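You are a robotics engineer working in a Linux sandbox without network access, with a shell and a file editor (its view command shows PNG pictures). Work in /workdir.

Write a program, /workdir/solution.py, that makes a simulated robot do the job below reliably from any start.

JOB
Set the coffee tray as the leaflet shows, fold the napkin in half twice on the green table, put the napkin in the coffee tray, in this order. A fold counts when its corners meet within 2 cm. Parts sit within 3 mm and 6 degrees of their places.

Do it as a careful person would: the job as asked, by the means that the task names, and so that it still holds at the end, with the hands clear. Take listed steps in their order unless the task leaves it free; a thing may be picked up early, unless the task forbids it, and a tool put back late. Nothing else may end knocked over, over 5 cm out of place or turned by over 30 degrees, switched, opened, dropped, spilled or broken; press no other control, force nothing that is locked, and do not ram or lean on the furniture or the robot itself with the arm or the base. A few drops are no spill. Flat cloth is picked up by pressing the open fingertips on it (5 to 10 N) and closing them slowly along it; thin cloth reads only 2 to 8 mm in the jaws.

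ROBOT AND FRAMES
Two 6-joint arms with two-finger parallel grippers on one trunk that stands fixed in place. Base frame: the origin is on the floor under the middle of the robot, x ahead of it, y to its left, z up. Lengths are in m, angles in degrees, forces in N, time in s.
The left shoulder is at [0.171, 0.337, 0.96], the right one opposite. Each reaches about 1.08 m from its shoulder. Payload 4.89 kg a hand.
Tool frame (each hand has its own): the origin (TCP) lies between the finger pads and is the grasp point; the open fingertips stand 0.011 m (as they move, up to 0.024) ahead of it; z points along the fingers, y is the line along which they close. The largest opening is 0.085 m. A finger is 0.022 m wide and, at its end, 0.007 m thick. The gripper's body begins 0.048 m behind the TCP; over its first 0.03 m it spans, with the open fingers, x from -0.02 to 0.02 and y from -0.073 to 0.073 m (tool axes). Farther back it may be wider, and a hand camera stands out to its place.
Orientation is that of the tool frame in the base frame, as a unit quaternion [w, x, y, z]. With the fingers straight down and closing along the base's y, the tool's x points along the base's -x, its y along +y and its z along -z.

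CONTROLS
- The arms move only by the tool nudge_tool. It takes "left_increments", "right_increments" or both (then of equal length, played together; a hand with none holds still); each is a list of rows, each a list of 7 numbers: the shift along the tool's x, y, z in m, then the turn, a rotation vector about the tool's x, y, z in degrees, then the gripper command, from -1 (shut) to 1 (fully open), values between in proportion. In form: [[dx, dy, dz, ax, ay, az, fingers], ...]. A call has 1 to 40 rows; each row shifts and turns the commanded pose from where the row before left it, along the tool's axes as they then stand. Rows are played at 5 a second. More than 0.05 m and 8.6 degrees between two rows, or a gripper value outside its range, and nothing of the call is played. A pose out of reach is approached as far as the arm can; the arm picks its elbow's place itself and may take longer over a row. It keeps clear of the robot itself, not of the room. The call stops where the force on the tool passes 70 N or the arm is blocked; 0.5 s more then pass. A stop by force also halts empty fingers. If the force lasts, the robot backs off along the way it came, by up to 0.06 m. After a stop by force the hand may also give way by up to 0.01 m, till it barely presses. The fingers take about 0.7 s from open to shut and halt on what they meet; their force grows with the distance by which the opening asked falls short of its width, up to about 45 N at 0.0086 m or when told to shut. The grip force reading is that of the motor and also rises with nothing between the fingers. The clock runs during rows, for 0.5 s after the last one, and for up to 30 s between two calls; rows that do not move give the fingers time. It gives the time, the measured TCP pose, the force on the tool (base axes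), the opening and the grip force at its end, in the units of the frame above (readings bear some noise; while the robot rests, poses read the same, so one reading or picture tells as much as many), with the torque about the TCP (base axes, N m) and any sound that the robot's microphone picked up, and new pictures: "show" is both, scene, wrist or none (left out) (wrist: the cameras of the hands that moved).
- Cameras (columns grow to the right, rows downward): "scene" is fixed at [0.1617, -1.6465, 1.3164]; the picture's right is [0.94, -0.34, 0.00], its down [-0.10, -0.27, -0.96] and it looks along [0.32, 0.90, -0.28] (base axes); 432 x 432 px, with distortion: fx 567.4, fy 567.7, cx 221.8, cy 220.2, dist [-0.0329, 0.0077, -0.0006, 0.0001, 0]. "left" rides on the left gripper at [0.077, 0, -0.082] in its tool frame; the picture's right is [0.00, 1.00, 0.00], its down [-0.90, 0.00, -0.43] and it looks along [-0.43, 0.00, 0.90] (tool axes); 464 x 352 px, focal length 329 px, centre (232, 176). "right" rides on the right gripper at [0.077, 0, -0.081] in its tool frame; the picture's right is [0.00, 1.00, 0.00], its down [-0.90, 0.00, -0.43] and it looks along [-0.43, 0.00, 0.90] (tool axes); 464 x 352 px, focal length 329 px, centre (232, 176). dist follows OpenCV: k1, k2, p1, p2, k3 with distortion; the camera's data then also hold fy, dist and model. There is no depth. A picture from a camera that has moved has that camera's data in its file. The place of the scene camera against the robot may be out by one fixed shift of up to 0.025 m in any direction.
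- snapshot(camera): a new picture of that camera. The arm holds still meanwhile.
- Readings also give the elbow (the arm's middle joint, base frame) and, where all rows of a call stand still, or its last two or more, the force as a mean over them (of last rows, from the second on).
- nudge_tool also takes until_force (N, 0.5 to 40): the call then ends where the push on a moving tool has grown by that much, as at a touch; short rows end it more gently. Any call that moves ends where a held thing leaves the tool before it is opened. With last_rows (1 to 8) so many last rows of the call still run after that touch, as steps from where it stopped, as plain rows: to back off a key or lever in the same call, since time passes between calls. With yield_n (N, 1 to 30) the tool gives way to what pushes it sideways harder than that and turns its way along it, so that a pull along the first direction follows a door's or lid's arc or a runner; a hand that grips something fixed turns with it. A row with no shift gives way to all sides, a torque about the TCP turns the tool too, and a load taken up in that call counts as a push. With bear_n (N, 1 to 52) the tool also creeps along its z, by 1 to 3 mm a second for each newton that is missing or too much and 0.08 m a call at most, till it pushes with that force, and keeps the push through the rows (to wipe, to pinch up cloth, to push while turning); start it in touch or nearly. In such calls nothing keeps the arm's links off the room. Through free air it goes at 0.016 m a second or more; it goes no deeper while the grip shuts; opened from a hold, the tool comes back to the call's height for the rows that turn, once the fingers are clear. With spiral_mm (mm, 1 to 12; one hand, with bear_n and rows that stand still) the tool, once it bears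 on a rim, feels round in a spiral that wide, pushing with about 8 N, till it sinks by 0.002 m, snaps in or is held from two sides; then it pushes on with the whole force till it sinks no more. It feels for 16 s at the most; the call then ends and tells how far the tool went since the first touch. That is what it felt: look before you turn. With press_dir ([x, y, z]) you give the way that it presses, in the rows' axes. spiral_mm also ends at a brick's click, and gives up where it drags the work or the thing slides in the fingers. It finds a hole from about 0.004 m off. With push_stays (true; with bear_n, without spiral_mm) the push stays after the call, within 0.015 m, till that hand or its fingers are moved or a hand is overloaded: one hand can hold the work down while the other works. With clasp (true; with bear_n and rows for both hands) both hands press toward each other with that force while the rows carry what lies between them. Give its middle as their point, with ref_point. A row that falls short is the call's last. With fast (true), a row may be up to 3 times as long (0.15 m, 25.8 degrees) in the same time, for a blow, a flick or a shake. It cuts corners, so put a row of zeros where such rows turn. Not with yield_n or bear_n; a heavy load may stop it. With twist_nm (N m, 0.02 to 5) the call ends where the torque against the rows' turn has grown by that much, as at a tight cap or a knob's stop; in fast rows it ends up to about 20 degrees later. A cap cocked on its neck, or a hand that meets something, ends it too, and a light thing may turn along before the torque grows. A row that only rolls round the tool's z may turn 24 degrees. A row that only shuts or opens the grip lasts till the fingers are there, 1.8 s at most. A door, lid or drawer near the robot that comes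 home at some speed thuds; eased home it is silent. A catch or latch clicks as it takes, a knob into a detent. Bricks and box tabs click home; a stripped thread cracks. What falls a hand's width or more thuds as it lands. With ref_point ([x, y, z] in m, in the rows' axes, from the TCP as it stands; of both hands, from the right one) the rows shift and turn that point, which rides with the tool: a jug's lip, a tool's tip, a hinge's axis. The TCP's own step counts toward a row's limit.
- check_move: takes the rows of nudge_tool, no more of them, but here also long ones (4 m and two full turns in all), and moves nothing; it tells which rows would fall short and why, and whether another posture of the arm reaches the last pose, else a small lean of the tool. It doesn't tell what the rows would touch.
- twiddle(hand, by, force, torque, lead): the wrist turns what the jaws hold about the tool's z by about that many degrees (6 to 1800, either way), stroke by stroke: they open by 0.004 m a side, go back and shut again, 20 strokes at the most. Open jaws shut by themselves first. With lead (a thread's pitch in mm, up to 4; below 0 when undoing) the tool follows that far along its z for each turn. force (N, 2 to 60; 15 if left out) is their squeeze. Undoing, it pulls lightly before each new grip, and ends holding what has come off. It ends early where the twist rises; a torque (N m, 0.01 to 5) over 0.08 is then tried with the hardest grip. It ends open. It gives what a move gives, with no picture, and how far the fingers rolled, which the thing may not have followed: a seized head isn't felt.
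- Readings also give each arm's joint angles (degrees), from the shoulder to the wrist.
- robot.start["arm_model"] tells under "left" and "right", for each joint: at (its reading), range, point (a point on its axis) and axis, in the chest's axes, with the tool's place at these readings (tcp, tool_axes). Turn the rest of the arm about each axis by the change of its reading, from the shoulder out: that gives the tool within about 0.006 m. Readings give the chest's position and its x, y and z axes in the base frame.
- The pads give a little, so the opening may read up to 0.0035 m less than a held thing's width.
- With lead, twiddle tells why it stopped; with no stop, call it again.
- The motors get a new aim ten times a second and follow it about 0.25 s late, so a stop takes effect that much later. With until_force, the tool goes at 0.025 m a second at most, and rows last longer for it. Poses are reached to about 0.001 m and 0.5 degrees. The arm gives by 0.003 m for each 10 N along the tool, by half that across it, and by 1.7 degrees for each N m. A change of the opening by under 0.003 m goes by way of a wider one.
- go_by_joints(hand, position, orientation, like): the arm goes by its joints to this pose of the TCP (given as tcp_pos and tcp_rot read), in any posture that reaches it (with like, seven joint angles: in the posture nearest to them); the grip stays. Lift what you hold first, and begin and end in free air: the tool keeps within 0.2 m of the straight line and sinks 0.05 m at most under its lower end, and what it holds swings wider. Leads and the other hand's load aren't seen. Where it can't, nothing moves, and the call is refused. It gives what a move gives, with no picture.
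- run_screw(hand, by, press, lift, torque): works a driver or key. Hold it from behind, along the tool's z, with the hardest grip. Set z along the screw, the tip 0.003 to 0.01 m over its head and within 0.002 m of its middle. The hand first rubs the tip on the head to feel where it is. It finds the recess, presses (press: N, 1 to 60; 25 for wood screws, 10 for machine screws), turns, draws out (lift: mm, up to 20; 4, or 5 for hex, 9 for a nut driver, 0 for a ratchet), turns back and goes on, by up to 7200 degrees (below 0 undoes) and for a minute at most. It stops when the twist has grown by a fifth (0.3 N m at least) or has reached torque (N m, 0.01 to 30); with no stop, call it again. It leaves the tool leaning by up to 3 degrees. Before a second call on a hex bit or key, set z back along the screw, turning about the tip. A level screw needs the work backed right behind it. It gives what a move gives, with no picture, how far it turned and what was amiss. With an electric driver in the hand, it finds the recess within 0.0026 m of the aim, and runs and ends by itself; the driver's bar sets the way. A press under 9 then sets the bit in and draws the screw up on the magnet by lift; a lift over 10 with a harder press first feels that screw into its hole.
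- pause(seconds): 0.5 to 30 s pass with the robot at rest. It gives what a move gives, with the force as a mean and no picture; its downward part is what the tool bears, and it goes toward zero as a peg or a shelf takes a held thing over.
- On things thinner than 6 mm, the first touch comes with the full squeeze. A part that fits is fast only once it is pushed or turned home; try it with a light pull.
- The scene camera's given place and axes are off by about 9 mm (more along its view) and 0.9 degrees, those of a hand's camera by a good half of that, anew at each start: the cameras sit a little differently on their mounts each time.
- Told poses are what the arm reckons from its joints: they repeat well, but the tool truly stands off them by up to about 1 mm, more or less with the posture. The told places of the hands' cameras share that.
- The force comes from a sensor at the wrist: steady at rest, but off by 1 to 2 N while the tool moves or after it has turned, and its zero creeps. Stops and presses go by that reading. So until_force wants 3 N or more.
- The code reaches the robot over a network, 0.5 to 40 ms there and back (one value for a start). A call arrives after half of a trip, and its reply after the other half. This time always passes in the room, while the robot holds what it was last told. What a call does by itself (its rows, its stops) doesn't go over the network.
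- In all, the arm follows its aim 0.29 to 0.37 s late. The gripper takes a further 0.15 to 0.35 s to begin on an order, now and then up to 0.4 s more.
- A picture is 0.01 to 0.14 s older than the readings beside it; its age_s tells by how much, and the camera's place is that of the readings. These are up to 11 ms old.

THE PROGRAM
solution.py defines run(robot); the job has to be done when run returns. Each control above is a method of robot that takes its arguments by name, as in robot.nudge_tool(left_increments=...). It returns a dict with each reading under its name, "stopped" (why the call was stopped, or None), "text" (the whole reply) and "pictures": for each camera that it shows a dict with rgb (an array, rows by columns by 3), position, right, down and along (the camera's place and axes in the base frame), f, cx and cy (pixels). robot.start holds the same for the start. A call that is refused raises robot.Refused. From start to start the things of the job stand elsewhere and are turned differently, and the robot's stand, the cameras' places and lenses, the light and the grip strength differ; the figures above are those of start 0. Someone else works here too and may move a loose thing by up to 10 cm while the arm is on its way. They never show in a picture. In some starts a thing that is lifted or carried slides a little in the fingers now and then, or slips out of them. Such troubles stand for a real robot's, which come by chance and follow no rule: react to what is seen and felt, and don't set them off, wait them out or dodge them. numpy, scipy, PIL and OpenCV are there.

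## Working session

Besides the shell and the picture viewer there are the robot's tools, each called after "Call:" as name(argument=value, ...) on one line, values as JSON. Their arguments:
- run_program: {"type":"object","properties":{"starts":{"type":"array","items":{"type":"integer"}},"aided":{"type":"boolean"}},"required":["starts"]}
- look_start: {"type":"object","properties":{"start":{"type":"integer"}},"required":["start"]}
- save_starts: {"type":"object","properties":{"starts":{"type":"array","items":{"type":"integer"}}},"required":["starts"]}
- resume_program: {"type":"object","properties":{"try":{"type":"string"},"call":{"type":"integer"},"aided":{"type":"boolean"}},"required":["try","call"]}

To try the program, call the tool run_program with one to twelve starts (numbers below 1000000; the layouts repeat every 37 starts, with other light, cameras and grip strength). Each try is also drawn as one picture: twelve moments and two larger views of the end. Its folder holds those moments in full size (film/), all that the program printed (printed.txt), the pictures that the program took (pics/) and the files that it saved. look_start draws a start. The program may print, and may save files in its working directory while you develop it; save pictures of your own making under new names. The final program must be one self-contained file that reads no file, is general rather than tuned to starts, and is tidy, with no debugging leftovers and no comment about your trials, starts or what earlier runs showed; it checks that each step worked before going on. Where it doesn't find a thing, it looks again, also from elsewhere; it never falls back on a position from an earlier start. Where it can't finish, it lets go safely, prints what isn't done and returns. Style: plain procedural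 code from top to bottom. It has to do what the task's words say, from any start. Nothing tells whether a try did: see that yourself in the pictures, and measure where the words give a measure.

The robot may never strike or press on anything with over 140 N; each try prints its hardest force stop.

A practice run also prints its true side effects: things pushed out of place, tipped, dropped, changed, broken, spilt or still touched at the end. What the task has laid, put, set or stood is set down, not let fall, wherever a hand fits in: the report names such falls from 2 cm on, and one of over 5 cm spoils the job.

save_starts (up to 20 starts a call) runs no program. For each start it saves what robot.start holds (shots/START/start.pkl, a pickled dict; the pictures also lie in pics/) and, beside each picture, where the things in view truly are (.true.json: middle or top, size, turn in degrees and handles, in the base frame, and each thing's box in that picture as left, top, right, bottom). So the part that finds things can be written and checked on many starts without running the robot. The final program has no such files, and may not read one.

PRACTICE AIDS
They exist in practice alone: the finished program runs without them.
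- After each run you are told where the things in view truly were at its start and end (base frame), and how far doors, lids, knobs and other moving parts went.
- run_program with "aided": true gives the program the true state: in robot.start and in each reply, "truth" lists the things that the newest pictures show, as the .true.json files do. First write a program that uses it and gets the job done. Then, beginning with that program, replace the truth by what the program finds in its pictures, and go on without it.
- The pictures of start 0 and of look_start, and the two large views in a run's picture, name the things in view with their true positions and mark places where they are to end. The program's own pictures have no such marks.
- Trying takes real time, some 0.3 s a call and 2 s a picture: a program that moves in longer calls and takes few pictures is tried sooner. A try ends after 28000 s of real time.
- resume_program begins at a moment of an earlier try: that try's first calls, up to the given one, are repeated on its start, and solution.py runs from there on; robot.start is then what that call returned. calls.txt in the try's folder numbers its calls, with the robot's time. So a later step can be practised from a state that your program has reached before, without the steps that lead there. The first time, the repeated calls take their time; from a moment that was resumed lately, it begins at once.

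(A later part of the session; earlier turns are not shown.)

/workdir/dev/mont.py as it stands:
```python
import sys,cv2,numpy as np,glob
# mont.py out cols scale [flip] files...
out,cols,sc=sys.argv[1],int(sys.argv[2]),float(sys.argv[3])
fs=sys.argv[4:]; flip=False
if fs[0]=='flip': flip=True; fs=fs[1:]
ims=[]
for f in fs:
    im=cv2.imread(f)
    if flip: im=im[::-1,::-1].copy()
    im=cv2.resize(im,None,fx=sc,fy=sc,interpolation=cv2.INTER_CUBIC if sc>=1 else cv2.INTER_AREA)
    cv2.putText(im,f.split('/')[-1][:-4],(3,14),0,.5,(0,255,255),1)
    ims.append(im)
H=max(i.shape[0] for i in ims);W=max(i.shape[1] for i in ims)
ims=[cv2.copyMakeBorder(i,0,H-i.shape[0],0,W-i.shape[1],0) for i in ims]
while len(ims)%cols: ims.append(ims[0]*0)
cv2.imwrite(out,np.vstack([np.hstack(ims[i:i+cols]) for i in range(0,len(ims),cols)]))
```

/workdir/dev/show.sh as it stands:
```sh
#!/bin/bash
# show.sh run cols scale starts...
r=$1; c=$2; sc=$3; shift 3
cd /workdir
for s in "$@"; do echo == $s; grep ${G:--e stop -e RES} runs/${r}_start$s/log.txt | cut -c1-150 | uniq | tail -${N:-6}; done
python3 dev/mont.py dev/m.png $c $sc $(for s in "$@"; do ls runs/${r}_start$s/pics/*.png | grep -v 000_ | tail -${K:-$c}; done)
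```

Call:
run_program(starts=[5,11,4,20,17], aided=true)

```text
start 5: the program ran to its end; ended at 109 s after 51 calls; force stops 0; side effects: none; picture: runs/011_start5/film.png
truly, at the start (base frame, m): coffee beaker middle [0.716, 0.305, 0.768], turned 140.0 degrees; coffee beaker middle [0.683, 0.422, 0.768], turned 45.0 degrees; coffee beaker middle [0.925, 0.299, 0.768], turned -42.0 degrees; sugar pot middle [0.803, 0.244, 0.763], turned 65.0 degrees; sugar pot lid middle [0.844, 0.389, 0.755], turned -82.0 degrees; milk carafe middle [0.691, 0.541, 0.783], turned 127.0 degrees; napkin middle [0.805, 0.057, 0.74], its own corners [[0.657, 0.222, 0.741], [0.641, -0.08, 0.741], [0.944, -0.101, 0.741], [0.959, 0.201, 0.741]], 100% lying open; green table top [0.935, 0.03, 0.74], turned -90.0 degrees; coffee tray top [0.791, -0.311, 0.746], turned -90.0 degrees; coffee tray middle [0.76, -0.28, 0.749], turned -90.0 degrees
truly, at the end (base frame, m): coffee beaker middle [0.716, 0.305, 0.768], turned 140.0 degrees; coffee beaker middle [0.683, 0.422, 0.768], turned 45.0 degrees; coffee beaker middle [0.925, 0.299, 0.768], turned -42.0 degrees; sugar pot middle [0.803, 0.244, 0.763], turned 65.0 degrees; sugar pot lid middle [0.844, 0.389, 0.755], turned -82.0 degrees; milk carafe middle [0.691, 0.541, 0.783], turned 127.0 degrees; napkin middle [0.83, -0.322, 0.767], its own corners [[0.841, -0.265, 0.792], [0.805, -0.247, 0.747], [0.876, -0.224, 0.762], [0.846, -0.272, 0.795]], 22% lying open; green table top [0.935, 0.03, 0.74], turned -90.0 degrees; coffee tray top [0.791, -0.311, 0.746], turned -90.0 degrees; coffee tray middle [0.76, -0.28, 0.749], turned -90.0 degrees

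start 11: the program ran to its end; ended at 106 s after 53 calls; force stops 0; side effects: none; picture: runs/011_start11/film.png
truly, at the start (base frame, m): coffee beaker middle [0.64, 0.257, 0.768], turned 98.0 degrees; coffee beaker middle [0.613, 0.377, 0.768], turned 143.0 degrees; coffee beaker middle [0.704, 0.511, 0.768], turned -69.0 degrees; sugar pot middle [0.798, 0.389, 0.763], turned -154.0 degrees; sugar pot lid middle [0.809, 0.523, 0.755], turned -113.0 degrees; milk carafe middle [0.743, 0.266, 0.783], turned 41.0 degrees; napkin middle [0.746, 0.03, 0.74], its own corners [[0.585, 0.182, 0.741], [0.594, -0.12, 0.741], [0.897, -0.116, 0.741], [0.888, 0.186, 0.741]], 100% lying open; green table top [0.935, 0.03, 0.74], turned -90.0 degrees; coffee tray top [0.791, -0.311, 0.746], turned -90.0 degrees; coffee tray middle [0.76, -0.28, 0.749], turned -90.0 degrees
truly, at the end (base frame, m): coffee beaker middle [0.64, 0.257, 0.768], turned 98.0 degrees; coffee beaker middle [0.613, 0.377, 0.768], turned 143.0 degrees; coffee beaker middle [0.704, 0.511, 0.768], turned -69.0 degrees; sugar pot middle [0.798, 0.389, 0.763], turned -154.0 degrees; sugar pot lid middle [0.809, 0.523, 0.755], turned -113.0 degrees; milk carafe middle [0.743, 0.266, 0.783], turned 41.0 degrees; napkin middle [0.803, -0.288, 0.754], its own corners [[0.848, -0.357, 0.747], [0.835, -0.385, 0.755], [0.846, -0.386, 0.751], [0.869, -0.321, 0.747]], 30% lying open; green table top [0.935, 0.03, 0.74], turned -90.0 degrees; coffee tray top [0.791, -0.311, 0.746], turned -90.0 degrees; coffee tray middle [0.76, -0.28, 0.749], turned -90.0 degrees

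start 4: the program ran to its end; ended at 116 s after 52 calls; force stops 0; side effects: none; picture: runs/011_start4/film.png
truly, at the start (base frame, m): coffee beaker middle [0.879, 0.397, 0.768], turned 55.0 degrees; coffee beaker middle [0.665, 0.362, 0.768], turned -83.0 degrees; coffee beaker middle [0.697, 0.251, 0.768], turned -93.0 degrees; sugar pot middle [0.786, 0.253, 0.763], turned 154.0 degrees; sugar pot lid middle [0.724, 0.571, 0.755], turned 120.0 degrees; milk carafe middle [0.725, 0.436, 0.783], turned -12.0 degrees; napkin middle [0.768, 0.038, 0.74], its own corners [[0.599, 0.182, 0.741], [0.624, -0.12, 0.741], [0.927, -0.1, 0.741], [0.902, 0.201, 0.741]], 100% lying open; coffee tray top [0.791, -0.311, 0.746], turned -90.0 degrees; coffee tray middle [0.76, -0.28, 0.749], turned -90.0 degrees
truly, at the end (base frame, m): coffee beaker middle [0.879, 0.397, 0.768], turned 55.0 degrees; coffee beaker middle [0.665, 0.362, 0.768], turned -83.0 degrees; coffee beaker middle [0.697, 0.251, 0.768], turned -93.0 degrees; sugar pot middle [0.786, 0.253, 0.763], turned 154.0 degrees; sugar pot lid middle [0.724, 0.571, 0.755], turned 120.0 degrees; milk carafe middle [0.725, 0.436, 0.783], turned -12.0 degrees; napkin middle [0.807, -0.277, 0.762], its own corners [[0.732, -0.35, 0.76], [0.78, -0.173, 0.759], [0.822, -0.107, 0.748], [0.821, -0.317, 0.751]], 39% lying open; green table top [0.935, 0.03, 0.74], turned -90.0 degrees; coffee tray top [0.791, -0.311, 0.746], turned -90.0 degrees; coffee tray middle [0.76, -0.28, 0.749], turned -90.0 degrees

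start 20: the program ran to its end; ended at 117 s after 52 calls; force stops 0; side effects: none; picture: runs/011_start20/film.png
truly, at the start (base frame, m): coffee beaker middle [0.864, 0.248, 0.768], turned 139.0 degrees; coffee beaker middle [0.665, 0.444, 0.768], turned -169.0 degrees; coffee beaker middle [0.75, 0.464, 0.768], turned 158.0 degrees; sugar pot middle [0.669, 0.292, 0.763], turned 75.0 degrees; sugar pot lid middle [0.781, 0.244, 0.755], turned 24.0 degrees; milk carafe middle [0.852, 0.388, 0.783], turned -55.0 degrees; napkin middle [0.789, 0.029, 0.74], its own corners [[0.627, 0.18, 0.741], [0.638, -0.122, 0.741], [0.941, -0.117, 0.741], [0.93, 0.186, 0.741]], 100% lying open; green table top [0.935, 0.03, 0.74], turned -90.0 degrees; coffee tray top [0.791, -0.311, 0.746], turned -90.0 degrees; coffee tray middle [0.76, -0.28, 0.749], turned -90.0 degrees
truly, at the end (base frame, m): coffee beaker middle [0.864, 0.248, 0.768], turned 139.0 degrees; coffee beaker middle [0.665, 0.444, 0.768], turned -169.0 degrees; coffee beaker middle [0.75, 0.464, 0.768], turned 158.0 degrees; sugar pot middle [0.669, 0.292, 0.763], turned 75.0 degrees; sugar pot lid middle [0.781, 0.244, 0.755], turned 24.0 degrees; milk carafe middle [0.852, 0.388, 0.783], turned -55.0 degrees; napkin middle [0.795, -0.316, 0.756], its own corners [[0.864, -0.244, 0.747], [0.797, -0.282, 0.748], [0.762, -0.291, 0.747], [0.868, -0.25, 0.748]], 24% lying open; green table top [0.935, 0.03, 0.74], turned -90.0 degrees; coffee tray top [0.791, -0.311, 0.746], turned -90.0 degrees; coffee tray middle [0.76, -0.28, 0.749], turned -90.0 degrees

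start 17: the program ran to its end; ended at 101 s after 52 calls; force stops 0; side effects: none; picture: runs/011_start17/film.png
truly, at the start (base frame, m): coffee beaker middle [0.673, 0.361, 0.768], turned 173.0 degrees; coffee beaker middle [0.914, 0.311, 0.768], turned -24.0 degrees; coffee beaker middle [0.779, 0.413, 0.768], turned 6.0 degrees; sugar pot middle [0.791, 0.557, 0.763], turned -179.0 degrees; sugar pot lid middle [0.697, 0.588, 0.755], turned -37.0 degrees; milk carafe middle [0.781, 0.331, 0.783], turned 75.0 degrees; napkin middle [0.787, 0.087, 0.74], its own corners [[0.627, 0.241, 0.741], [0.633, -0.061, 0.741], [0.937, -0.061, 0.741], [0.931, 0.241, 0.741]], 100% lying open; green table top [0.935, 0.08, 0.74], turned -90.0 degrees; coffee tray top [0.791, -0.261, 0.746], turned -90.0 degrees; coffee tray middle [0.76, -0.23, 0.749], turned -90.0 degrees
truly, at the end (base frame, m): coffee beaker middle [0.673, 0.361, 0.768], turned 173.0 degrees; coffee beaker middle [0.914, 0.311, 0.768], turned -24.0 degrees; coffee beaker middle [0.779, 0.413, 0.768], turned 6.0 degrees; sugar pot middle [0.791, 0.557, 0.763], turned -179.0 degrees; sugar pot lid middle [0.697, 0.588, 0.755], turned -37.0 degrees; milk carafe middle [0.781, 0.331, 0.783], turned 75.0 degrees; napkin middle [0.764, -0.238, 0.759], its own corners [[0.78, -0.123, 0.759], [0.862, -0.324, 0.747], [0.869, -0.318, 0.747], [0.782, -0.146, 0.765]], 39% lying open; green table top [0.935, 0.08, 0.74], turned -90.0 degrees; coffee tray top [0.791, -0.261, 0.746], turned -90.0 degrees; coffee tray middle [0.76, -0.23, 0.749], turned -90.0 degrees
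```

```bash
cd /workdir; sed -i 's/-e napkin -e stop -e RES/${G:--e stop -e RES}/' dev/show.sh; N=20 K=6 dev/show.sh 011 6 .6 5 11 4 20 17
```

```text
== 5
RES press left [-0.093  -0.0552  0.0003] [-0.0873 -0.2411  0.0618] [0.2 0.3 7.9]
RES press right [ 0.0636  0.0772 -0.0298] [-0.0789  0.0831 -0.3452] [-1.4 -1.2  8.2]
RES width [0.0048, 0.0052]
stopped stopped in row 3 (right hand): the held thing left the tool; the commanded pose is now the measured one
RES1 [-12.   0.   3.] [234.  28.   0.]
RES press left [-0.1409  0.084   0.0297] [-0.0068  0.1144 -0.0004] [ 1.1 -0.2  5.4]
RES press right [-0.1063  0.0683  0.0115] [-0.265  -0.079  -0.2614] [-3.2 -0.1  7.6]
RES width [0.0044, 0.0]
RES4 97 [[1.0, 2.0, 15.0], [-47.0, 10.0, -14.0], [49.0, -2.0, -14.0], [-4.0, -9.0, 13.0]]
RES press right [ 0.0542 -0.0338 -0.0204] [-0.3298 -0.2491  0.114 ] [-0.2  0.3 -0.7]
RES width [0.0056]
RES4 76 [[-1.0, -13.0, 18.0], [-37.0, 5.0, -27.0], [34.0, 28.0, -12.0], [4.0, -20.0, 21.0]]
== 11
RES press left [-0.1266 -0.1237  0.0196] [-0.0822  0.0798  0.0863] [-1.9 -0.1 10.7]
RES press right [0.2185 0.0562 0.0004] [-0.0822  0.0798  0.0863] [ 0.  -0.1 11. ]
stopped stopped in row 10 (right hand): the held thing left the tool; the commanded pose is now the measured one
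RES width [0.0019, 0.0019]
RES1 [ 0. -6.  1.] [ 1. -7.  0.]
RES press left [-0.0096 -0.0501 -0.0098] [ 0.1165 -0.4579 -0.0994] [0.1 0.2 9.4]
RES press right [-0.0892  0.0692  0.0256] [-0.4441 -0.1299  0.1117] [-1.7  0.3  8. ]
RES width [0.0031, 0.0041]
RES4 29 [[-8.0, -7.0, 0.0], [-0.0, -6.0, 0.0], [8.0, -6.0, 0.0], [2.0, 20.0, 0.0]]
RES press right [ 0.0204 -0.0398 -0.0001] [-0.2297  0.1136 -0.0994] [-1.7 -0.1  6.4]
RES width [0.0065]
RES4 73 [[-1.0, 5.0, -3.0], [-14.0, -23.0, 5.0], [-3.0, -24.0, 1.0], [20.0, 41.0, -3.0]]
== 4
RES press left [-0.201   0.0044  0.0297] [0.0776 0.0843 0.2819] [-0.6  0.5  7.9]
RES press right [0.3134 0.0956 0.0294] [ 0.0843 -0.0776  0.12  ] [-1.6  0.1 14.3]
RES width [0.002, 0.005]
stopped stopped in row 4 (right hand): the held thing left the tool; the commanded pose is now the measured one
RES1 [ 25. -68.  -7.] [259.  32.   0.]
RES press left [-0.1391  0.087  -0.0297] [-0.3489  0.0976 -0.0168] [-1.9  0.2  8. ]
RES press right [-0.1189 -0.0802 -0.0046] [-0.1133 -0.1625  0.0738] [-0.5 -0.9 -0.1]
RES width [0.002, 0.0]
RES4 277 [[-120.0, 45.0, -5.0], [-54.0, -103.0, 9.0], [157.0, 40.0, -5.0], [16.0, 18.0, 1.0]]
RES press right [ 0.0946 -0.0405  0.0104] [-0.1776  0.3157 -0.3156] [-1.1 -0.8 15.1]
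RES width [0.0069]
stopped stopped in row 4 (right hand): the held thing left the tool; the commanded pose is now the measured one
RES4 259 [[-57.0, -113.0, 5.0], [-9.0, 64.0, 4.0], [33.0, 130.0, -7.0], [32.0, -80.0, -4.0]]
== 20
RES press left [-0.141   0.0248 -0.0108] [ 0.4006  0.2504 -0.0243] [ 0.3  0.  14. ]
RES press right [ 0.0518 -0.0378 -0.0297] [-0.0059  0.324  -0.3483] [-1.8 -0.6  8.1]
RES width [0.0043, 0.0023]
RES1 [-2. -7.  1.] [ 2. -6.  0.]
RES press left [-0.0107  0.0398  0.0201] [ 0.0023 -0.3437 -0.3883] [-0.6  0.7 11.3]
RES press right [-0.2144 -0.0611  0.0012] [ 0.1621 -0.1283  0.3627] [-0.6 -1.   0.8]
RES width [0.0139, 0.0023]
RES4 28 [[-2.0, 15.0, 0.0], [-5.0, 4.0, -1.0], [-2.0, -8.0, -1.0], [10.0, -10.0, 1.0]]
RES press right [ 0.0183  0.1203 -0.0093] [-0.3438 -0.0023 -0.0445] [-1.5 -0.6 10.1]
RES width [0.0032]
RES4 114 [[41.0, 23.0, -1.0], [-26.0, -15.0, 0.0], [-61.0, -24.0, -1.0], [45.0, 17.0, 0.0]]
== 17
RES press left [-0.1298 -0.0126  0.    ] [0.     0.     0.0036] [-1.8  0.5  9.7]
RES press right [-0.0486 -0.071  -0.0005] [-0.2455  0.2407  0.0036] [0.2 0.5 9.2]
RES width [0.0023, 0.0023]
RES1 [ 1. -7.  1.] [ 1. -7.  0.]
RES press left [-0.0825  0.1082 -0.0097] [ 0.1174 -0.3428 -0.3119] [-2.3  0.9 10.3]
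RES press right [-0.026  -0.0605 -0.0083] [ 0.1716 -0.4871 -0.2765] [-0.2 -0.2  5.3]
RES width [0.0065, 0.0124]
RES4 23 [[9.0, -5.0, -0.0], [-1.0, -5.0, -0.0], [1.0, 0.0, 1.0], [-8.0, 10.0, -0.0]]
RES press right [-0.0073  0.0211 -0.    ] [0.0608 0.1502 0.4091] [-0.8 -0.6  4.3]
RES width [0.002]
RES4 217 [[-43.0, 105.0, 4.0], [39.0, -96.0, -8.0], [46.0, -90.0, -8.0], [-41.0, 82.0, 10.0]]
```

View /workdir/dev/m.png

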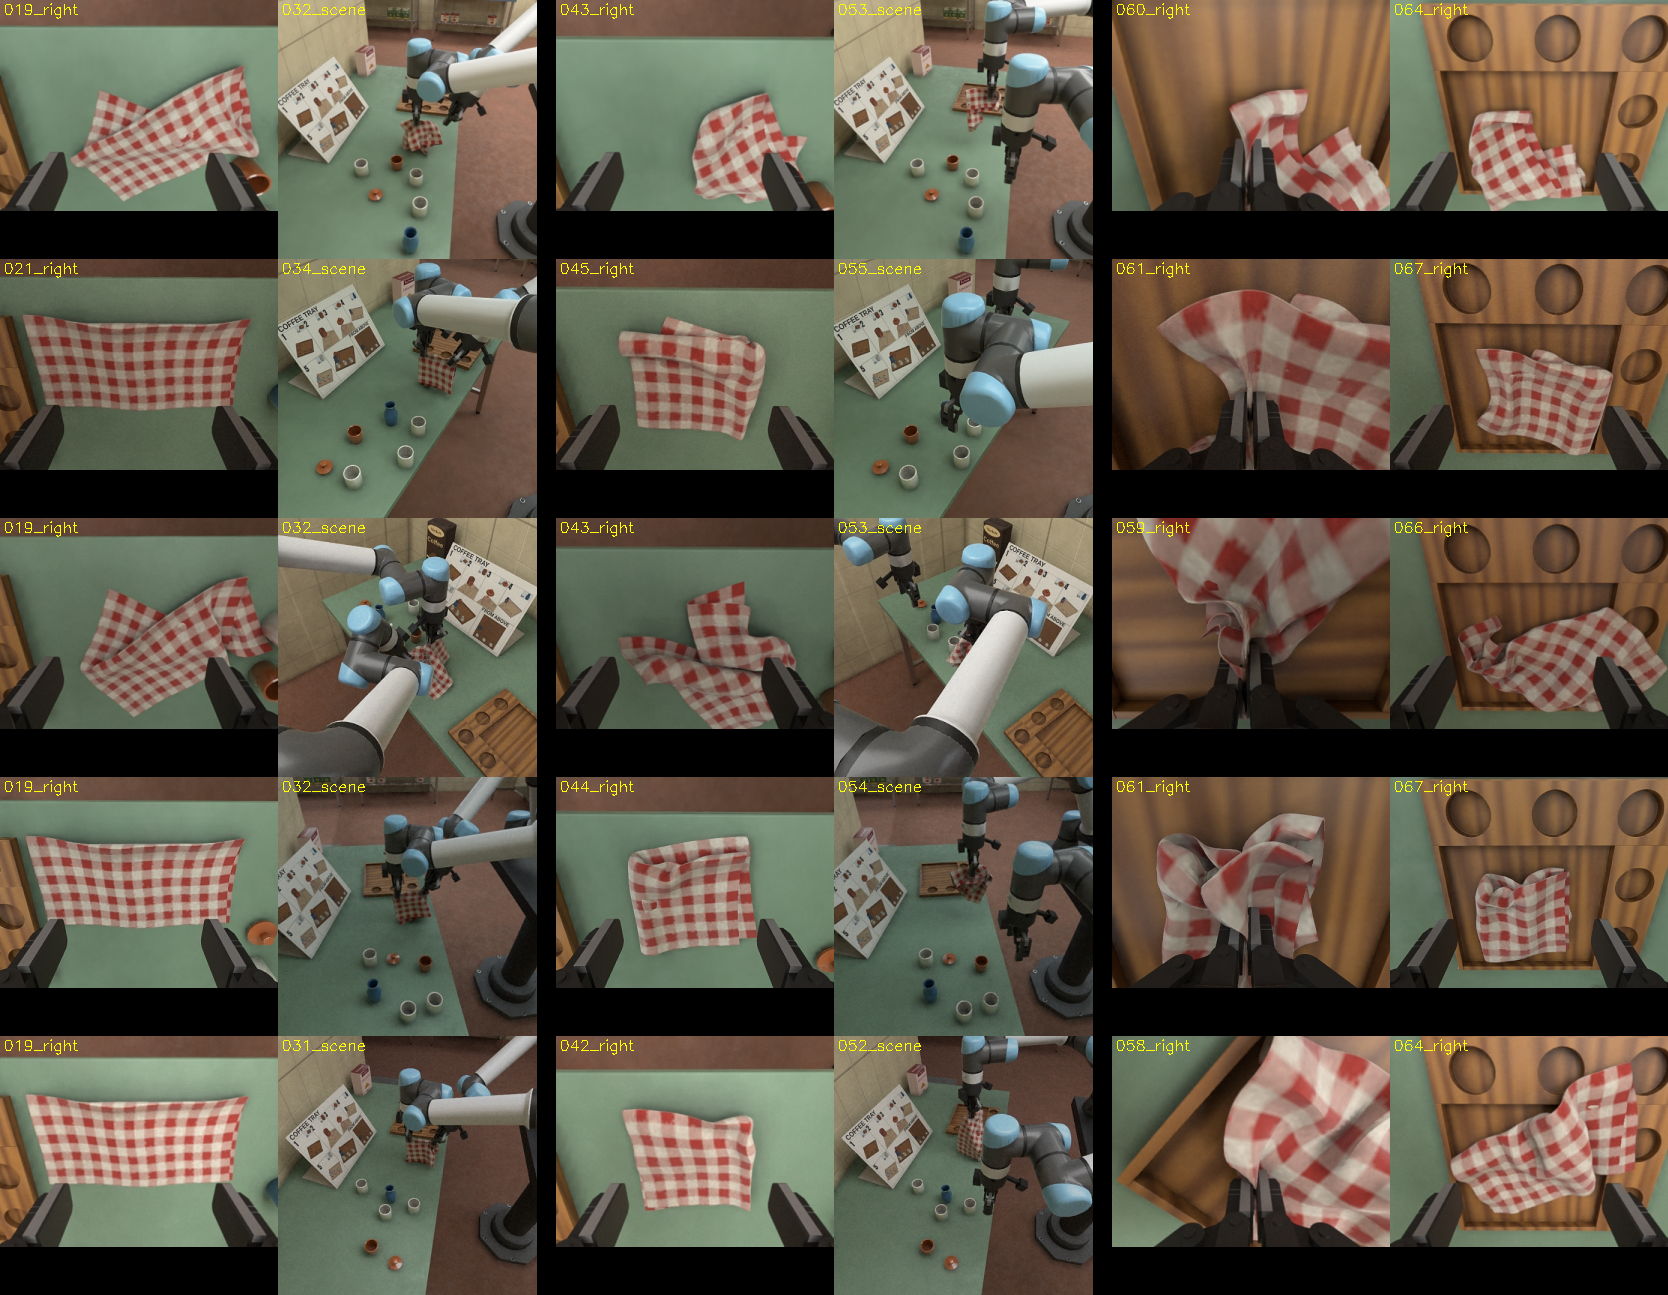

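```bash
cd /workdir; for s in 5 17; do grep -v napkin runs/011_start$s/log.txt | sed -n '7,20p;' | cut -c1-130; echo; done;  grep -v napkin runs/011_start17/log.txt | sed -n '42,56p' | cut -c1-130; grep napkin runs/011_start17/log.txt | cut -c1-140;  grep napkin runs/011_start20/log.txt | cut -c1-140
```

```text
  7.2 left [0.808  0.1971 0.7638] -> [0.8078, 0.197, 0.7637] [0.9, 2.9, -1.0] 0.0604 0.1
  7.2 right [ 0.7939 -0.0756  0.7639] -> [0.7939, -0.0756, 0.764] [1.9, 1.5, -0.6] 0.0604 0.0
  8.8 left [0.8078 0.197  0.7637] -> [0.8081, 0.1969, 0.76] [1.1, 3.2, 6.9] 0.0608 1.5
  8.8 right [ 0.7939 -0.0756  0.764 ] -> [0.7941, -0.0759, 0.7595] [0.5, 0.3, 7.6] 0.0608 1.5
RES press left [-0.093  -0.0552  0.0003] [-0.0873 -0.2411  0.0618] [0.2 0.3 7.9]
RES press right [ 0.0636  0.0772 -0.0298] [-0.0789  0.0831 -0.3452] [-1.4 -1.2  8.2]
  19.7 left [0.8081 0.1969 0.76  ] -> [0.8081, 0.1964, 0.7655] [0.8, 3.0, 7.3] 0.0048 4.1
  19.7 right [ 0.7941 -0.0759  0.7595] -> [0.7937, -0.0752, 0.7652] [2.3, 1.6, 6.4] 0.0052 2.9
RES width [0.0048, 0.0052]
stopped stopped in row 3 (right hand): the held thing left the tool; the commanded pose is now the measured one
  20.8 left [0.8072 0.1965 0.905 ] -> [0.8078, 0.1968, 0.786] [0.9, 3.3, -1.5] 0.002 26.3
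  20.8 right [ 0.7933 -0.0755  0.905 ] -> [0.7936, -0.0754, 0.7839] [2.1, 1.6, -0.5] 0.0 22.1
  22.8 left [0.81   0.1967 0.904 ] -> [0.8099, 0.1958, 0.904] [1.0, 2.9, -1.5] 0.002 26.3
  22.8 right [ 0.81   -0.0757  0.904 ] -> [0.8091, -0.0755, 0.9045] [0.7, 2.0, -1.5] 0.0 22.0

  7.0 left [0.7791 0.2256 0.764 ] -> [0.7791, 0.2256, 0.7641] [1.2, -1.3, 0.5] 0.0605 0.1
  7.0 right [ 0.7841 -0.0461  0.7641] -> [0.7841, -0.046, 0.7641] [2.3, 0.1, -0.3] 0.0605 0.1
  9.4 left [0.7791 0.2256 0.7641] -> [0.7794, 0.2255, 0.7611] [-0.6, -0.8, 10.2] 0.0608 2.5
  9.4 right [ 0.7841 -0.046   0.7641] -> [0.7849, -0.0456, 0.7596] [2.5, 0.6, 8.9] 0.0592 1.7
RES press left [-0.1298 -0.0126  0.    ] [0.     0.     0.0036] [-1.8  0.5  9.7]
RES press right [-0.0486 -0.071  -0.0005] [-0.2455  0.2407  0.0036] [0.2 0.5 9.2]
  18.0 left [0.7794 0.2255 0.7611] -> [0.7805, 0.2258, 0.7665] [1.4, -0.6, 9.4] 0.0023 6.8
  18.0 right [ 0.7849 -0.0456  0.7596] -> [0.7854, -0.0453, 0.7648] [1.8, -0.1, 10.1] 0.0023 7.7
RES width [0.0023, 0.0023]
  20.3 left [0.7793 0.226  0.905 ] -> [0.7797, 0.2256, 0.8994] [1.0, -2.4, 0.0] 0.0023 6.1
  20.3 right [ 0.7847 -0.046   0.905 ] -> [0.7848, -0.0464, 0.8982] [2.4, 1.1, -1.1] 0.0023 7.4
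  21.3 left [0.81  0.226 0.904] -> [0.8097, 0.226, 0.9045] [1.0, -2.8, 0.7] 0.0023 6.6
  21.3 right [ 0.81  -0.046  0.904] -> [0.8102, -0.0469, 0.904] [1.3, 1.9, -0.4] 0.0023 7.3
  22.5 left [0.81  0.226 0.904] -> [0.8108, 0.2262, 0.9035] [0.7, -1.5, 0.8] 0.0023 6.5

  42.5 right [0.6344 0.0903 0.77  ] -> [0.6345, 0.0903, 0.7699] [0.2, 0.3, -0.7] 0.0605 0.1
  44.2 left [0.7505 0.0918 0.7667] -> [0.7511, 0.0917, 0.7617] [-2.7, 0.7, 10.2] 0.0605 1.9
  44.2 right [0.6345 0.0903 0.7699] -> [0.6405, 0.0913, 0.7624] [0.0, 0.1, 4.6] 0.0608 0.1
RES press left [-0.0825  0.1082 -0.0097] [ 0.1174 -0.3428 -0.3119] [-2.3  0.9 10.3]
RES press right [-0.026  -0.0605 -0.0083] [ 0.1716 -0.4871 -0.2765] [-0.2 -0.2  5.3]
  48.6 left [0.7511 0.0917 0.7617] -> [0.7508, 0.0919, 0.7692] [-1.8, 0.7, 10.0] 0.0065 12.6
  48.6 right [0.6405 0.0913 0.7624] -> [0.6418, 0.0909, 0.7669] [2.9, -1.2, 11.5] 0.0124 27.3
RES width [0.0065, 0.0124]
  50.8 left [0.75   0.0922 0.9052] -> [0.7477, 0.0918, 0.9004] [-5.1, 0.1, 0.5] 0.0023 41.1
  50.8 right [0.6315 0.0902 0.9076] -> [0.6326, 0.0896, 0.8997] [5.0, -0.1, -1.9] 0.0088 30.4
  52.7 left [ 0.752  -0.0278  0.904 ] -> [0.7507, -0.0279, 0.9045] [-7.9, 0.3, 0.7] 0.0023 42.7
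  52.7 right [ 0.6335 -0.0297  0.9064] -> [0.6353, -0.0298, 0.9078] [8.3, 1.0, -1.6] 0.0088 30.8
  53.9 left [ 0.752  -0.0278  0.904 ] -> [0.7507, -0.0277, 0.9039] [-10.8, 0.6, 1.3] 0.0023 41.9
  53.9 right [ 0.6335 -0.0297  0.9064] -> [0.6345, -0.0297, 0.9066] [10.8, 0.3, -2.0] 0.0088 30.7
  58.2 left [0.749  0.1504 0.7776] -> [0.7495, 0.1498, 0.7768] [-16.0, 1.3, 2.6] 0.0023 41.4
   napkin right [[0.765, 0.247, 0.741], [0.77, -0.055, 0.741], [0.771, -0.062, 0.741], [0.766, 0.24, 0.742]] 0.759 0.54 {}
   napkin scene [[0.766, 0.107, 0.742], [0.749, 0.057, 0.745], [0.749, 0.057, 0.748], [0.75, 0.104, 0.749]] 0.894 0.13 {}
   napkin right [[0.77, 0.015, 0.741], [0.76, 0.015, 0.741], [0.762, 0.02, 0.742], [0.753, 0.03, 0.741]] 0.77 0.27 {}
   napkin scene [[0.766, -0.005, 0.741], [0.73, 0.033, 0.963], [0.735, 0.046, 0.975], [0.797, 0.049, 0.758]] 1.0 0.14 {}
   napkin right [[0.779, -0.122, 0.759], [0.837, -0.326, 0.747], [0.84, -0.311, 0.753], [0.781, -0.145, 0.764]] 0.795 0.36 {}
   napkin right [[0.78, -0.123, 0.759], [0.862, -0.324, 0.747], [0.869, -0.318, 0.747], [0.782, -0.146, 0.765]] 0.797 0.39 {}
   napkin right [[0.767, 0.189, 0.741], [0.769, -0.114, 0.741], [0.771, -0.12, 0.741], [0.765, 0.182, 0.742]] 0.759 0.53 {}
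   napkin scene [[0.742, 0.065, 0.741], [0.744, 0.018, 0.741], [0.738, 0.019, 0.745], [0.753, 0.056, 0.762]] 0.899 0.11 {}
   napkin right [[0.744, 0.126, 0.742], [0.741, 0.115, 0.741], [0.744, 0.103, 0.741], [0.756, 0.101, 0.743]] 0.769 0.29 {}
   napkin scene [[0.735, 0.069, 0.937], [0.683, 0.053, 0.893], [0.644, 0.058, 0.846], [0.734, 0.072, 0.95]] 1.014 0.13 {}
   napkin right [[0.863, -0.273, 0.747], [0.796, -0.281, 0.747], [0.763, -0.29, 0.747], [0.861, -0.274, 0.749]] 0.793 0.18 {}
   napkin right [[0.864, -0.244, 0.747], [0.797, -0.282, 0.748], [0.762, -0.291, 0.747], [0.868, -0.25, 0.748]] 0.781 0.24 {}
```

```bash
cd /workdir; ls; ls dev runs; cat dev/lib1.py; cat dev/show.sh; cat dev/mont.py
```

```text
dev
pics
runs
shots
solution.py
start0
dev:
ids.txt
lib0.py
lib1.py
m.png
mont.py
sheet.py
sheet0.png
sheet1.png
sheet2.png
show.sh
t1.py

runs:
002_start1
004_start0
005_start6
006_start11
006_start6
007_start12
007_start15
007_start27
007_start6
008_start10
008_start12
008_start14
008_start16
008_start24
008_start26
009_start11
009_start15
009_start27
009_start30
009_start4
009_start6
010_start11
010_start15
010_start5
010_start9
011_start11
011_start17
011_start20
011_start4
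011_start5
import numpy as np, cv2, pickle
from scipy.spatial.transform import Rotation as Rot
np.set_printoptions(precision=4,suppress=True,linewidth=200)
DOWN=np.array([[-1.,0,0],[0,1,0],[0,0,-1]])
S={'grip':{'left':.085,'right':.085}}
A=np.array
LOG=open('log.txt','w')
def log(*a): print(*a,file=LOG,flush=True)
def pose(h):
    r=S['last']; q=r[h+'_tcp_rot']
    return np.array(r[h+'_tcp_pos']), Rot.from_quat([q[1],q[2],q[3],q[0]]).as_matrix()
def ori(yaw=0,tilt=0):
    return Rot.from_euler('z',yaw,degrees=True).as_matrix()@Rot.from_euler('y',-tilt,degrees=True).as_matrix()@DOWN
def gcmd(w): return float(np.clip(2*w/.085-1,-1,1))
def play(paths,**kw):
    rows={}
    for h,path in paths.items():
        p,R=pose(h); out=[]
        for p1,R1,w in path:
            out.append([*(R.T@(p1-p)).tolist(),*np.degrees(Rot.from_matrix(R.T@R1).as_rotvec()).tolist(),gcmd(w)])
            p,R=p1,R1
        rows[h]=out; S['grip'][h]=w
    n=len(out)
    for i in range(0,n,40):
        S['last']=r=S['robot'].nudge_tool(**{h+'_increments':v[i:i+40] for h,v in rows.items()},**kw)
        if r['stopped']: log('stopped',r['stopped']); break
    for h in paths:
        log('  %.1f'%r['time'],h,np.round(paths[h][-1][0],4),'->',r[h+'_tcp_pos'],r[h+'_ft_force'],r[h+'_gripper_width'],r[h+'_grasp_force'])
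    return r
def go(goals,step=.04,turn=7.5,n=1,**kw):
    # goals: hand -> (p,R,w), None keeps
    full={}
    for h,(p1,R1,w) in goals.items():
        p,R=pose(h); w0=S['grip'][h]
        p1=p if p1 is None else A(p1,float); R1=R if R1 is None else R1; w=w0 if w is None else w
        rv=Rot.from_matrix(R.T@R1).as_rotvec()
        n=max(n,int(np.ceil(max(np.linalg.norm(p1-p)/step,np.degrees(np.linalg.norm(rv))/turn))))
        full[h]=p,R,w0,p1,rv,w
    return play({h:[(p+(p1-p)*t,R@Rot.from_rotvec(rv*t).as_matrix(),w0+(w-w0)*t) for t in np.arange(1,n+1)/n] for h,(p,R,w0,p1,rv,w) in full.items()},**kw)
def snap(c):
    r=S['robot'].snapshot(camera=c)
    for t in r.get('truth',[]):
        if t['name']=='napkin': log('   napkin',c,t['own_corners'],t['top_z'],t['lies_open'],{k:v for k,v in t.items() if k not in('name','own_corners','top_z','lies_open','corners','box','centre')}); S['nap']=A(t['own_corners'])
    return r['pictures'][c]
def begin(robot):
    S['robot']=robot; S['last']=robot.start
    for h in('left','right'): S['grip'][h]=robot.start[h+'_gripper_width']
    for t in robot.start.get('truth',[]):
        if t['name']=='napkin': S['nap']=A(t['own_corners'])
def tip(w):
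    return float(np.interp(w,[0,.02,.04,.06,.085],[.024,.024,.0222,.0187,.011]))
IDS={(0.5523, -0.246): 0, (0.6572, -0.385): 1, (0.6265, -0.2343): 2, (0.6815, -0.3575): 3, (0.6448, -0.2356): 4, (0.6336, -0.2666): 5, (0.542, -0.1447): 6, (0.6158, -0.2359): 7, (0.5828, -0.1663): 8, (0.5876, -0.194): 9, (0.6609, -0.2656): 10, (0.6454, -0.1944): 11, (0.6752, -0.2921): 12, (0.645, -0.2354): 13, (0.5842, -0.2042): 14, (0.5387, -0.1545): 15, (0.588, -0.332): 16, (0.5441, -0.133): 17, (0.5315, -0.1784): 18, (0.5646, -0.2626): 19, (0.5353, -0.1655): 20, (0.5381, -0.1537): 21, (0.6937, -0.31): 22, (0.63, -0.2148): 23, (0.5972, -0.2542): 24, (0.6322, -0.3187): 25, (0.6168, -0.294): 26, (0.537, -0.1611): 27, (0.531, -0.1809): 28, (0.5317, -0.1767): 29, (0.5322, -0.1769): 30, (0.5543, -0.0863): 31, (0.6037, -0.2195): 32, (0.652, -0.1646): 33, (0.6828, -0.2748): 34, (0.6146, -0.1618): 35, (0.6028, -0.176): 36}
def start_id(robot):
    p=A(robot.start['right_tcp_pos'][:2]); return IDS[min(IDS,key=lambda k:np.linalg.norm(A(k)-p))]

def tool(P,R,w):
    """TCP such that the lowest line of the fingertips is at P."""
    s=np.sign(R[2,0]) if abs(R[2,0])>.05 else 0
    return P-R[:,2]*tip(w)+s*.011*R[:,0]
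def pinch(spec,f=7,dw=.004):
    # spec: hand -> (P final point on the table, R, w, sweep direction (3d, from moving to still finger) or None)
    def at(h,w,z):
        P,R,w0,d=spec[h]; P=A([P[0],P[1],z])
        return tool(P-(0 if d is None else A(d)*w/2),R,w)
    go({h:(at(h,v[2],.82),v[1],v[2]) for h,v in spec.items()})
    go({h:(at(h,v[2],.745),v[1],v[2]) for h,v in spec.items()})
    go({h:(None,None,None) for h in spec},n=5,bear_n=f)
    n=int(max(v[2] for v in spec.values())/dw)
    paths={}
    for h,(P,R,w0,d) in spec.items():
        q,Q=pose(h); d=np.zeros(3) if d is None else A(d)
        paths[h]=[(q+d*w0/2*min(1,(i+1)/n),Q,w0*max(0,1-(i+1)/n)) for i in range(n+3)]
    return play(paths,bear_n=f)
def Ry(t): return Rot.from_euler('y',-t,degrees=True).as_matrix()
def stretch(h,p,R):
    sg=1 if h=='left' else -1
    W=A(p)-.242*R[:,2]-[.06,.42*sg,.96]
    r=np.hypot(W[0],W[1]); a=np.arctan2(W[1],W[0])+sg*np.arcsin(.134/r)
    out=A([np.cos(a),np.sin(a),0]); side=A([-np.sin(a),np.cos(a),0])
    a5=np.cross(R[:,2],side); a5/=np.linalg.norm(a5)
    q=W-.1*a5
    return np.hypot(q@out,q[2])
def lean(d,t):
    """rotation that leans the hand toward direction d by t degrees"""
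    return Rot.from_rotvec(np.cross([0,0,1],d)*np.radians(t)).as_matrix()
def laydown(ends,Rs,d,H,tilt,run=.17,zend=.752,n=18):
    def at(h,t):
        R=lean(d,tilt*t)@Rs[h]; P=A(ends[h],float)-d*run*(1-t); P[2]=zend+(.74+H-zend)*(1-t)
        return tool(P,R,0),R,0
    go({h:at(h,0) for h in ends},step=.02)
    go({h:at(h,0) for h in ends},n=3)
    play({h:[at(h,t) for t in np.arange(1,n+1)/n] for h in ends})
def settle(hs): return go({h:(None,None,None) for h in hs},n=1)
def pinch(spec,f=7,dw=.005,z0=.745,zup=.81):
    def at(h,w,z):
        P,R,w0,d=spec[h]; P=A([P[0],P[1],z])
        return tool(P-(0 if d is None else A(d)*w/2),R,w)
    go({h:(at(h,v[2],zup),v[1],v[2]) for h,v in spec.items()})
    settle(spec)
    go({h:(at(h,v[2],z0),v[1],v[2]) for h,v in spec.items()},step=.02)
    r0=settle(spec)
    r=go({h:(None,None,None) for h in spec},n=5,bear_n=f)
    for h in spec: log('RES press',h,pose(h)[1].T@(A(r[h+'_moment'])-r0[h+'_moment']),np.degrees(Rot.from_matrix(spec[h][1].T@pose(h)[1]).as_rotvec()),A(r[h+'_ft_force'])-r0[h+'_ft_force'])
    for k in range(4):
        ws={h:min(v[2],S['last'][h+'_gripper_width']) for h,v in spec.items()}
        n=max(1,int(max(ws.values())/dw+.3))
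        paths={}
        for h,(P,R,w0,d) in spec.items():
            q,Q=pose(h); d=np.zeros(3) if d is None else A(d); w0=ws[h]
            paths[h]=[(q+d*w0/2*min(1,(i+1)/n),Q,w0*max(0,1-(i+1)/n)) for i in range(n+2)]
        r=play(paths,bear_n=f)
        if not r['stopped']: break
    log('RES width',[r[h+'_gripper_width'] for h in spec])
    return r
def spread4():
    c=S['nap']; D=np.linalg.norm(c[:,None]-c[None],axis=2)
    log('RES4',round(D.max()*1000),((c-c.mean(0))*1000).round().tolist())
def frame(a,b):
    v=(a-b)*[1,1,0]; v/=np.linalg.norm(v); u=A([v[1],-v[0],0]); return u,v,np.degrees(np.arctan2(u[1],u[0]))
def fold1(w=.06,ins=.015,tilt=25,f=7,X=None,Y=None):
    NL,NR,FR,FL=S['nap']
    u,v,yaw=frame(NL+FL,NR+FR)
    spec={'left':((NL+FL)/2-v*ins,ori(yaw+90),w,None),'right':((NR+FR)/2+v*ins,ori(yaw-90),w,None)}
    pinch(spec,f=f)
    H=.17-w/2
    go({h:(tool(spec[h][0]+[0,0,H],spec[h][1],0),None,0) for h in spec},step=.02)
    half=np.linalg.norm(spec['left'][0]-spec['right'][0])/2
    ends={'left':A([X,Y+half,0]),'right':A([X,Y-half,0])}
    laydown(ends,{'left':ori(90),'right':ori(-90)},A([-1.,0,0]),H,tilt)
    go({h:(None,None,.025) for h in spec},n=1)
    go({h:(pose(h)[0]+[-.04,0,.05],None,None) for h in spec},step=.02)
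    go({h:(pose(h)[0]+[0,0,.1],None,None) for h in spec})
    go({'right':([X+.0,Y,.93],ori(),.085),'left':([.6,Y+.35,.97],ori(),.085)})
    snap('right')
    c=S['nap']; log('RES1',(c[3]-c[0])*1000,(c[2]-c[1])*1000)
#!/bin/bash
# show.sh run cols scale starts...
r=$1; c=$2; sc=$3; shift 3
cd /workdir
for s in "$@"; do echo == $s; grep ${G:--e stop -e RES} runs/${r}_start$s/log.txt | cut -c1-150 | uniq | tail -${N:-6}; done
python3 dev/mont.py dev/m.png $c $sc $(for s in "$@"; do ls runs/${r}_start$s/pics/*.png | grep -v 000_ | tail -${K:-$c}; done)
import sys,cv2,numpy as np,glob
# mont.py out cols scale [flip] files...
out,cols,sc=sys.argv[1],int(sys.argv[2]),float(sys.argv[3])
fs=sys.argv[4:]; flip=False
if fs[0]=='flip': flip=True; fs=fs[1:]
ims=[]
for f in fs:
    im=cv2.imread(f)
    if flip: im=im[::-1,::-1].copy()
    im=cv2.resize(im,None,fx=sc,fy=sc,interpolation=cv2.INTER_CUBIC if sc>=1 else cv2.INTER_AREA)
    cv2.putText(im,f.split('/')[-1][:-4],(3,14),0,.5,(0,255,255),1)
    ims.append(im)
H=max(i.shape[0] for i in ims);W=max(i.shape[1] for i in ims)
ims=[cv2.copyMakeBorder(i,0,H-i.shape[0],0,W-i.shape[1],0) for i in ims]
while len(ims)%cols: ims.append(ims[0]*0)
cv2.imwrite(out,np.vstack([np.hstack(ims[i:i+cols]) for i in range(0,len(ims),cols)]))
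```

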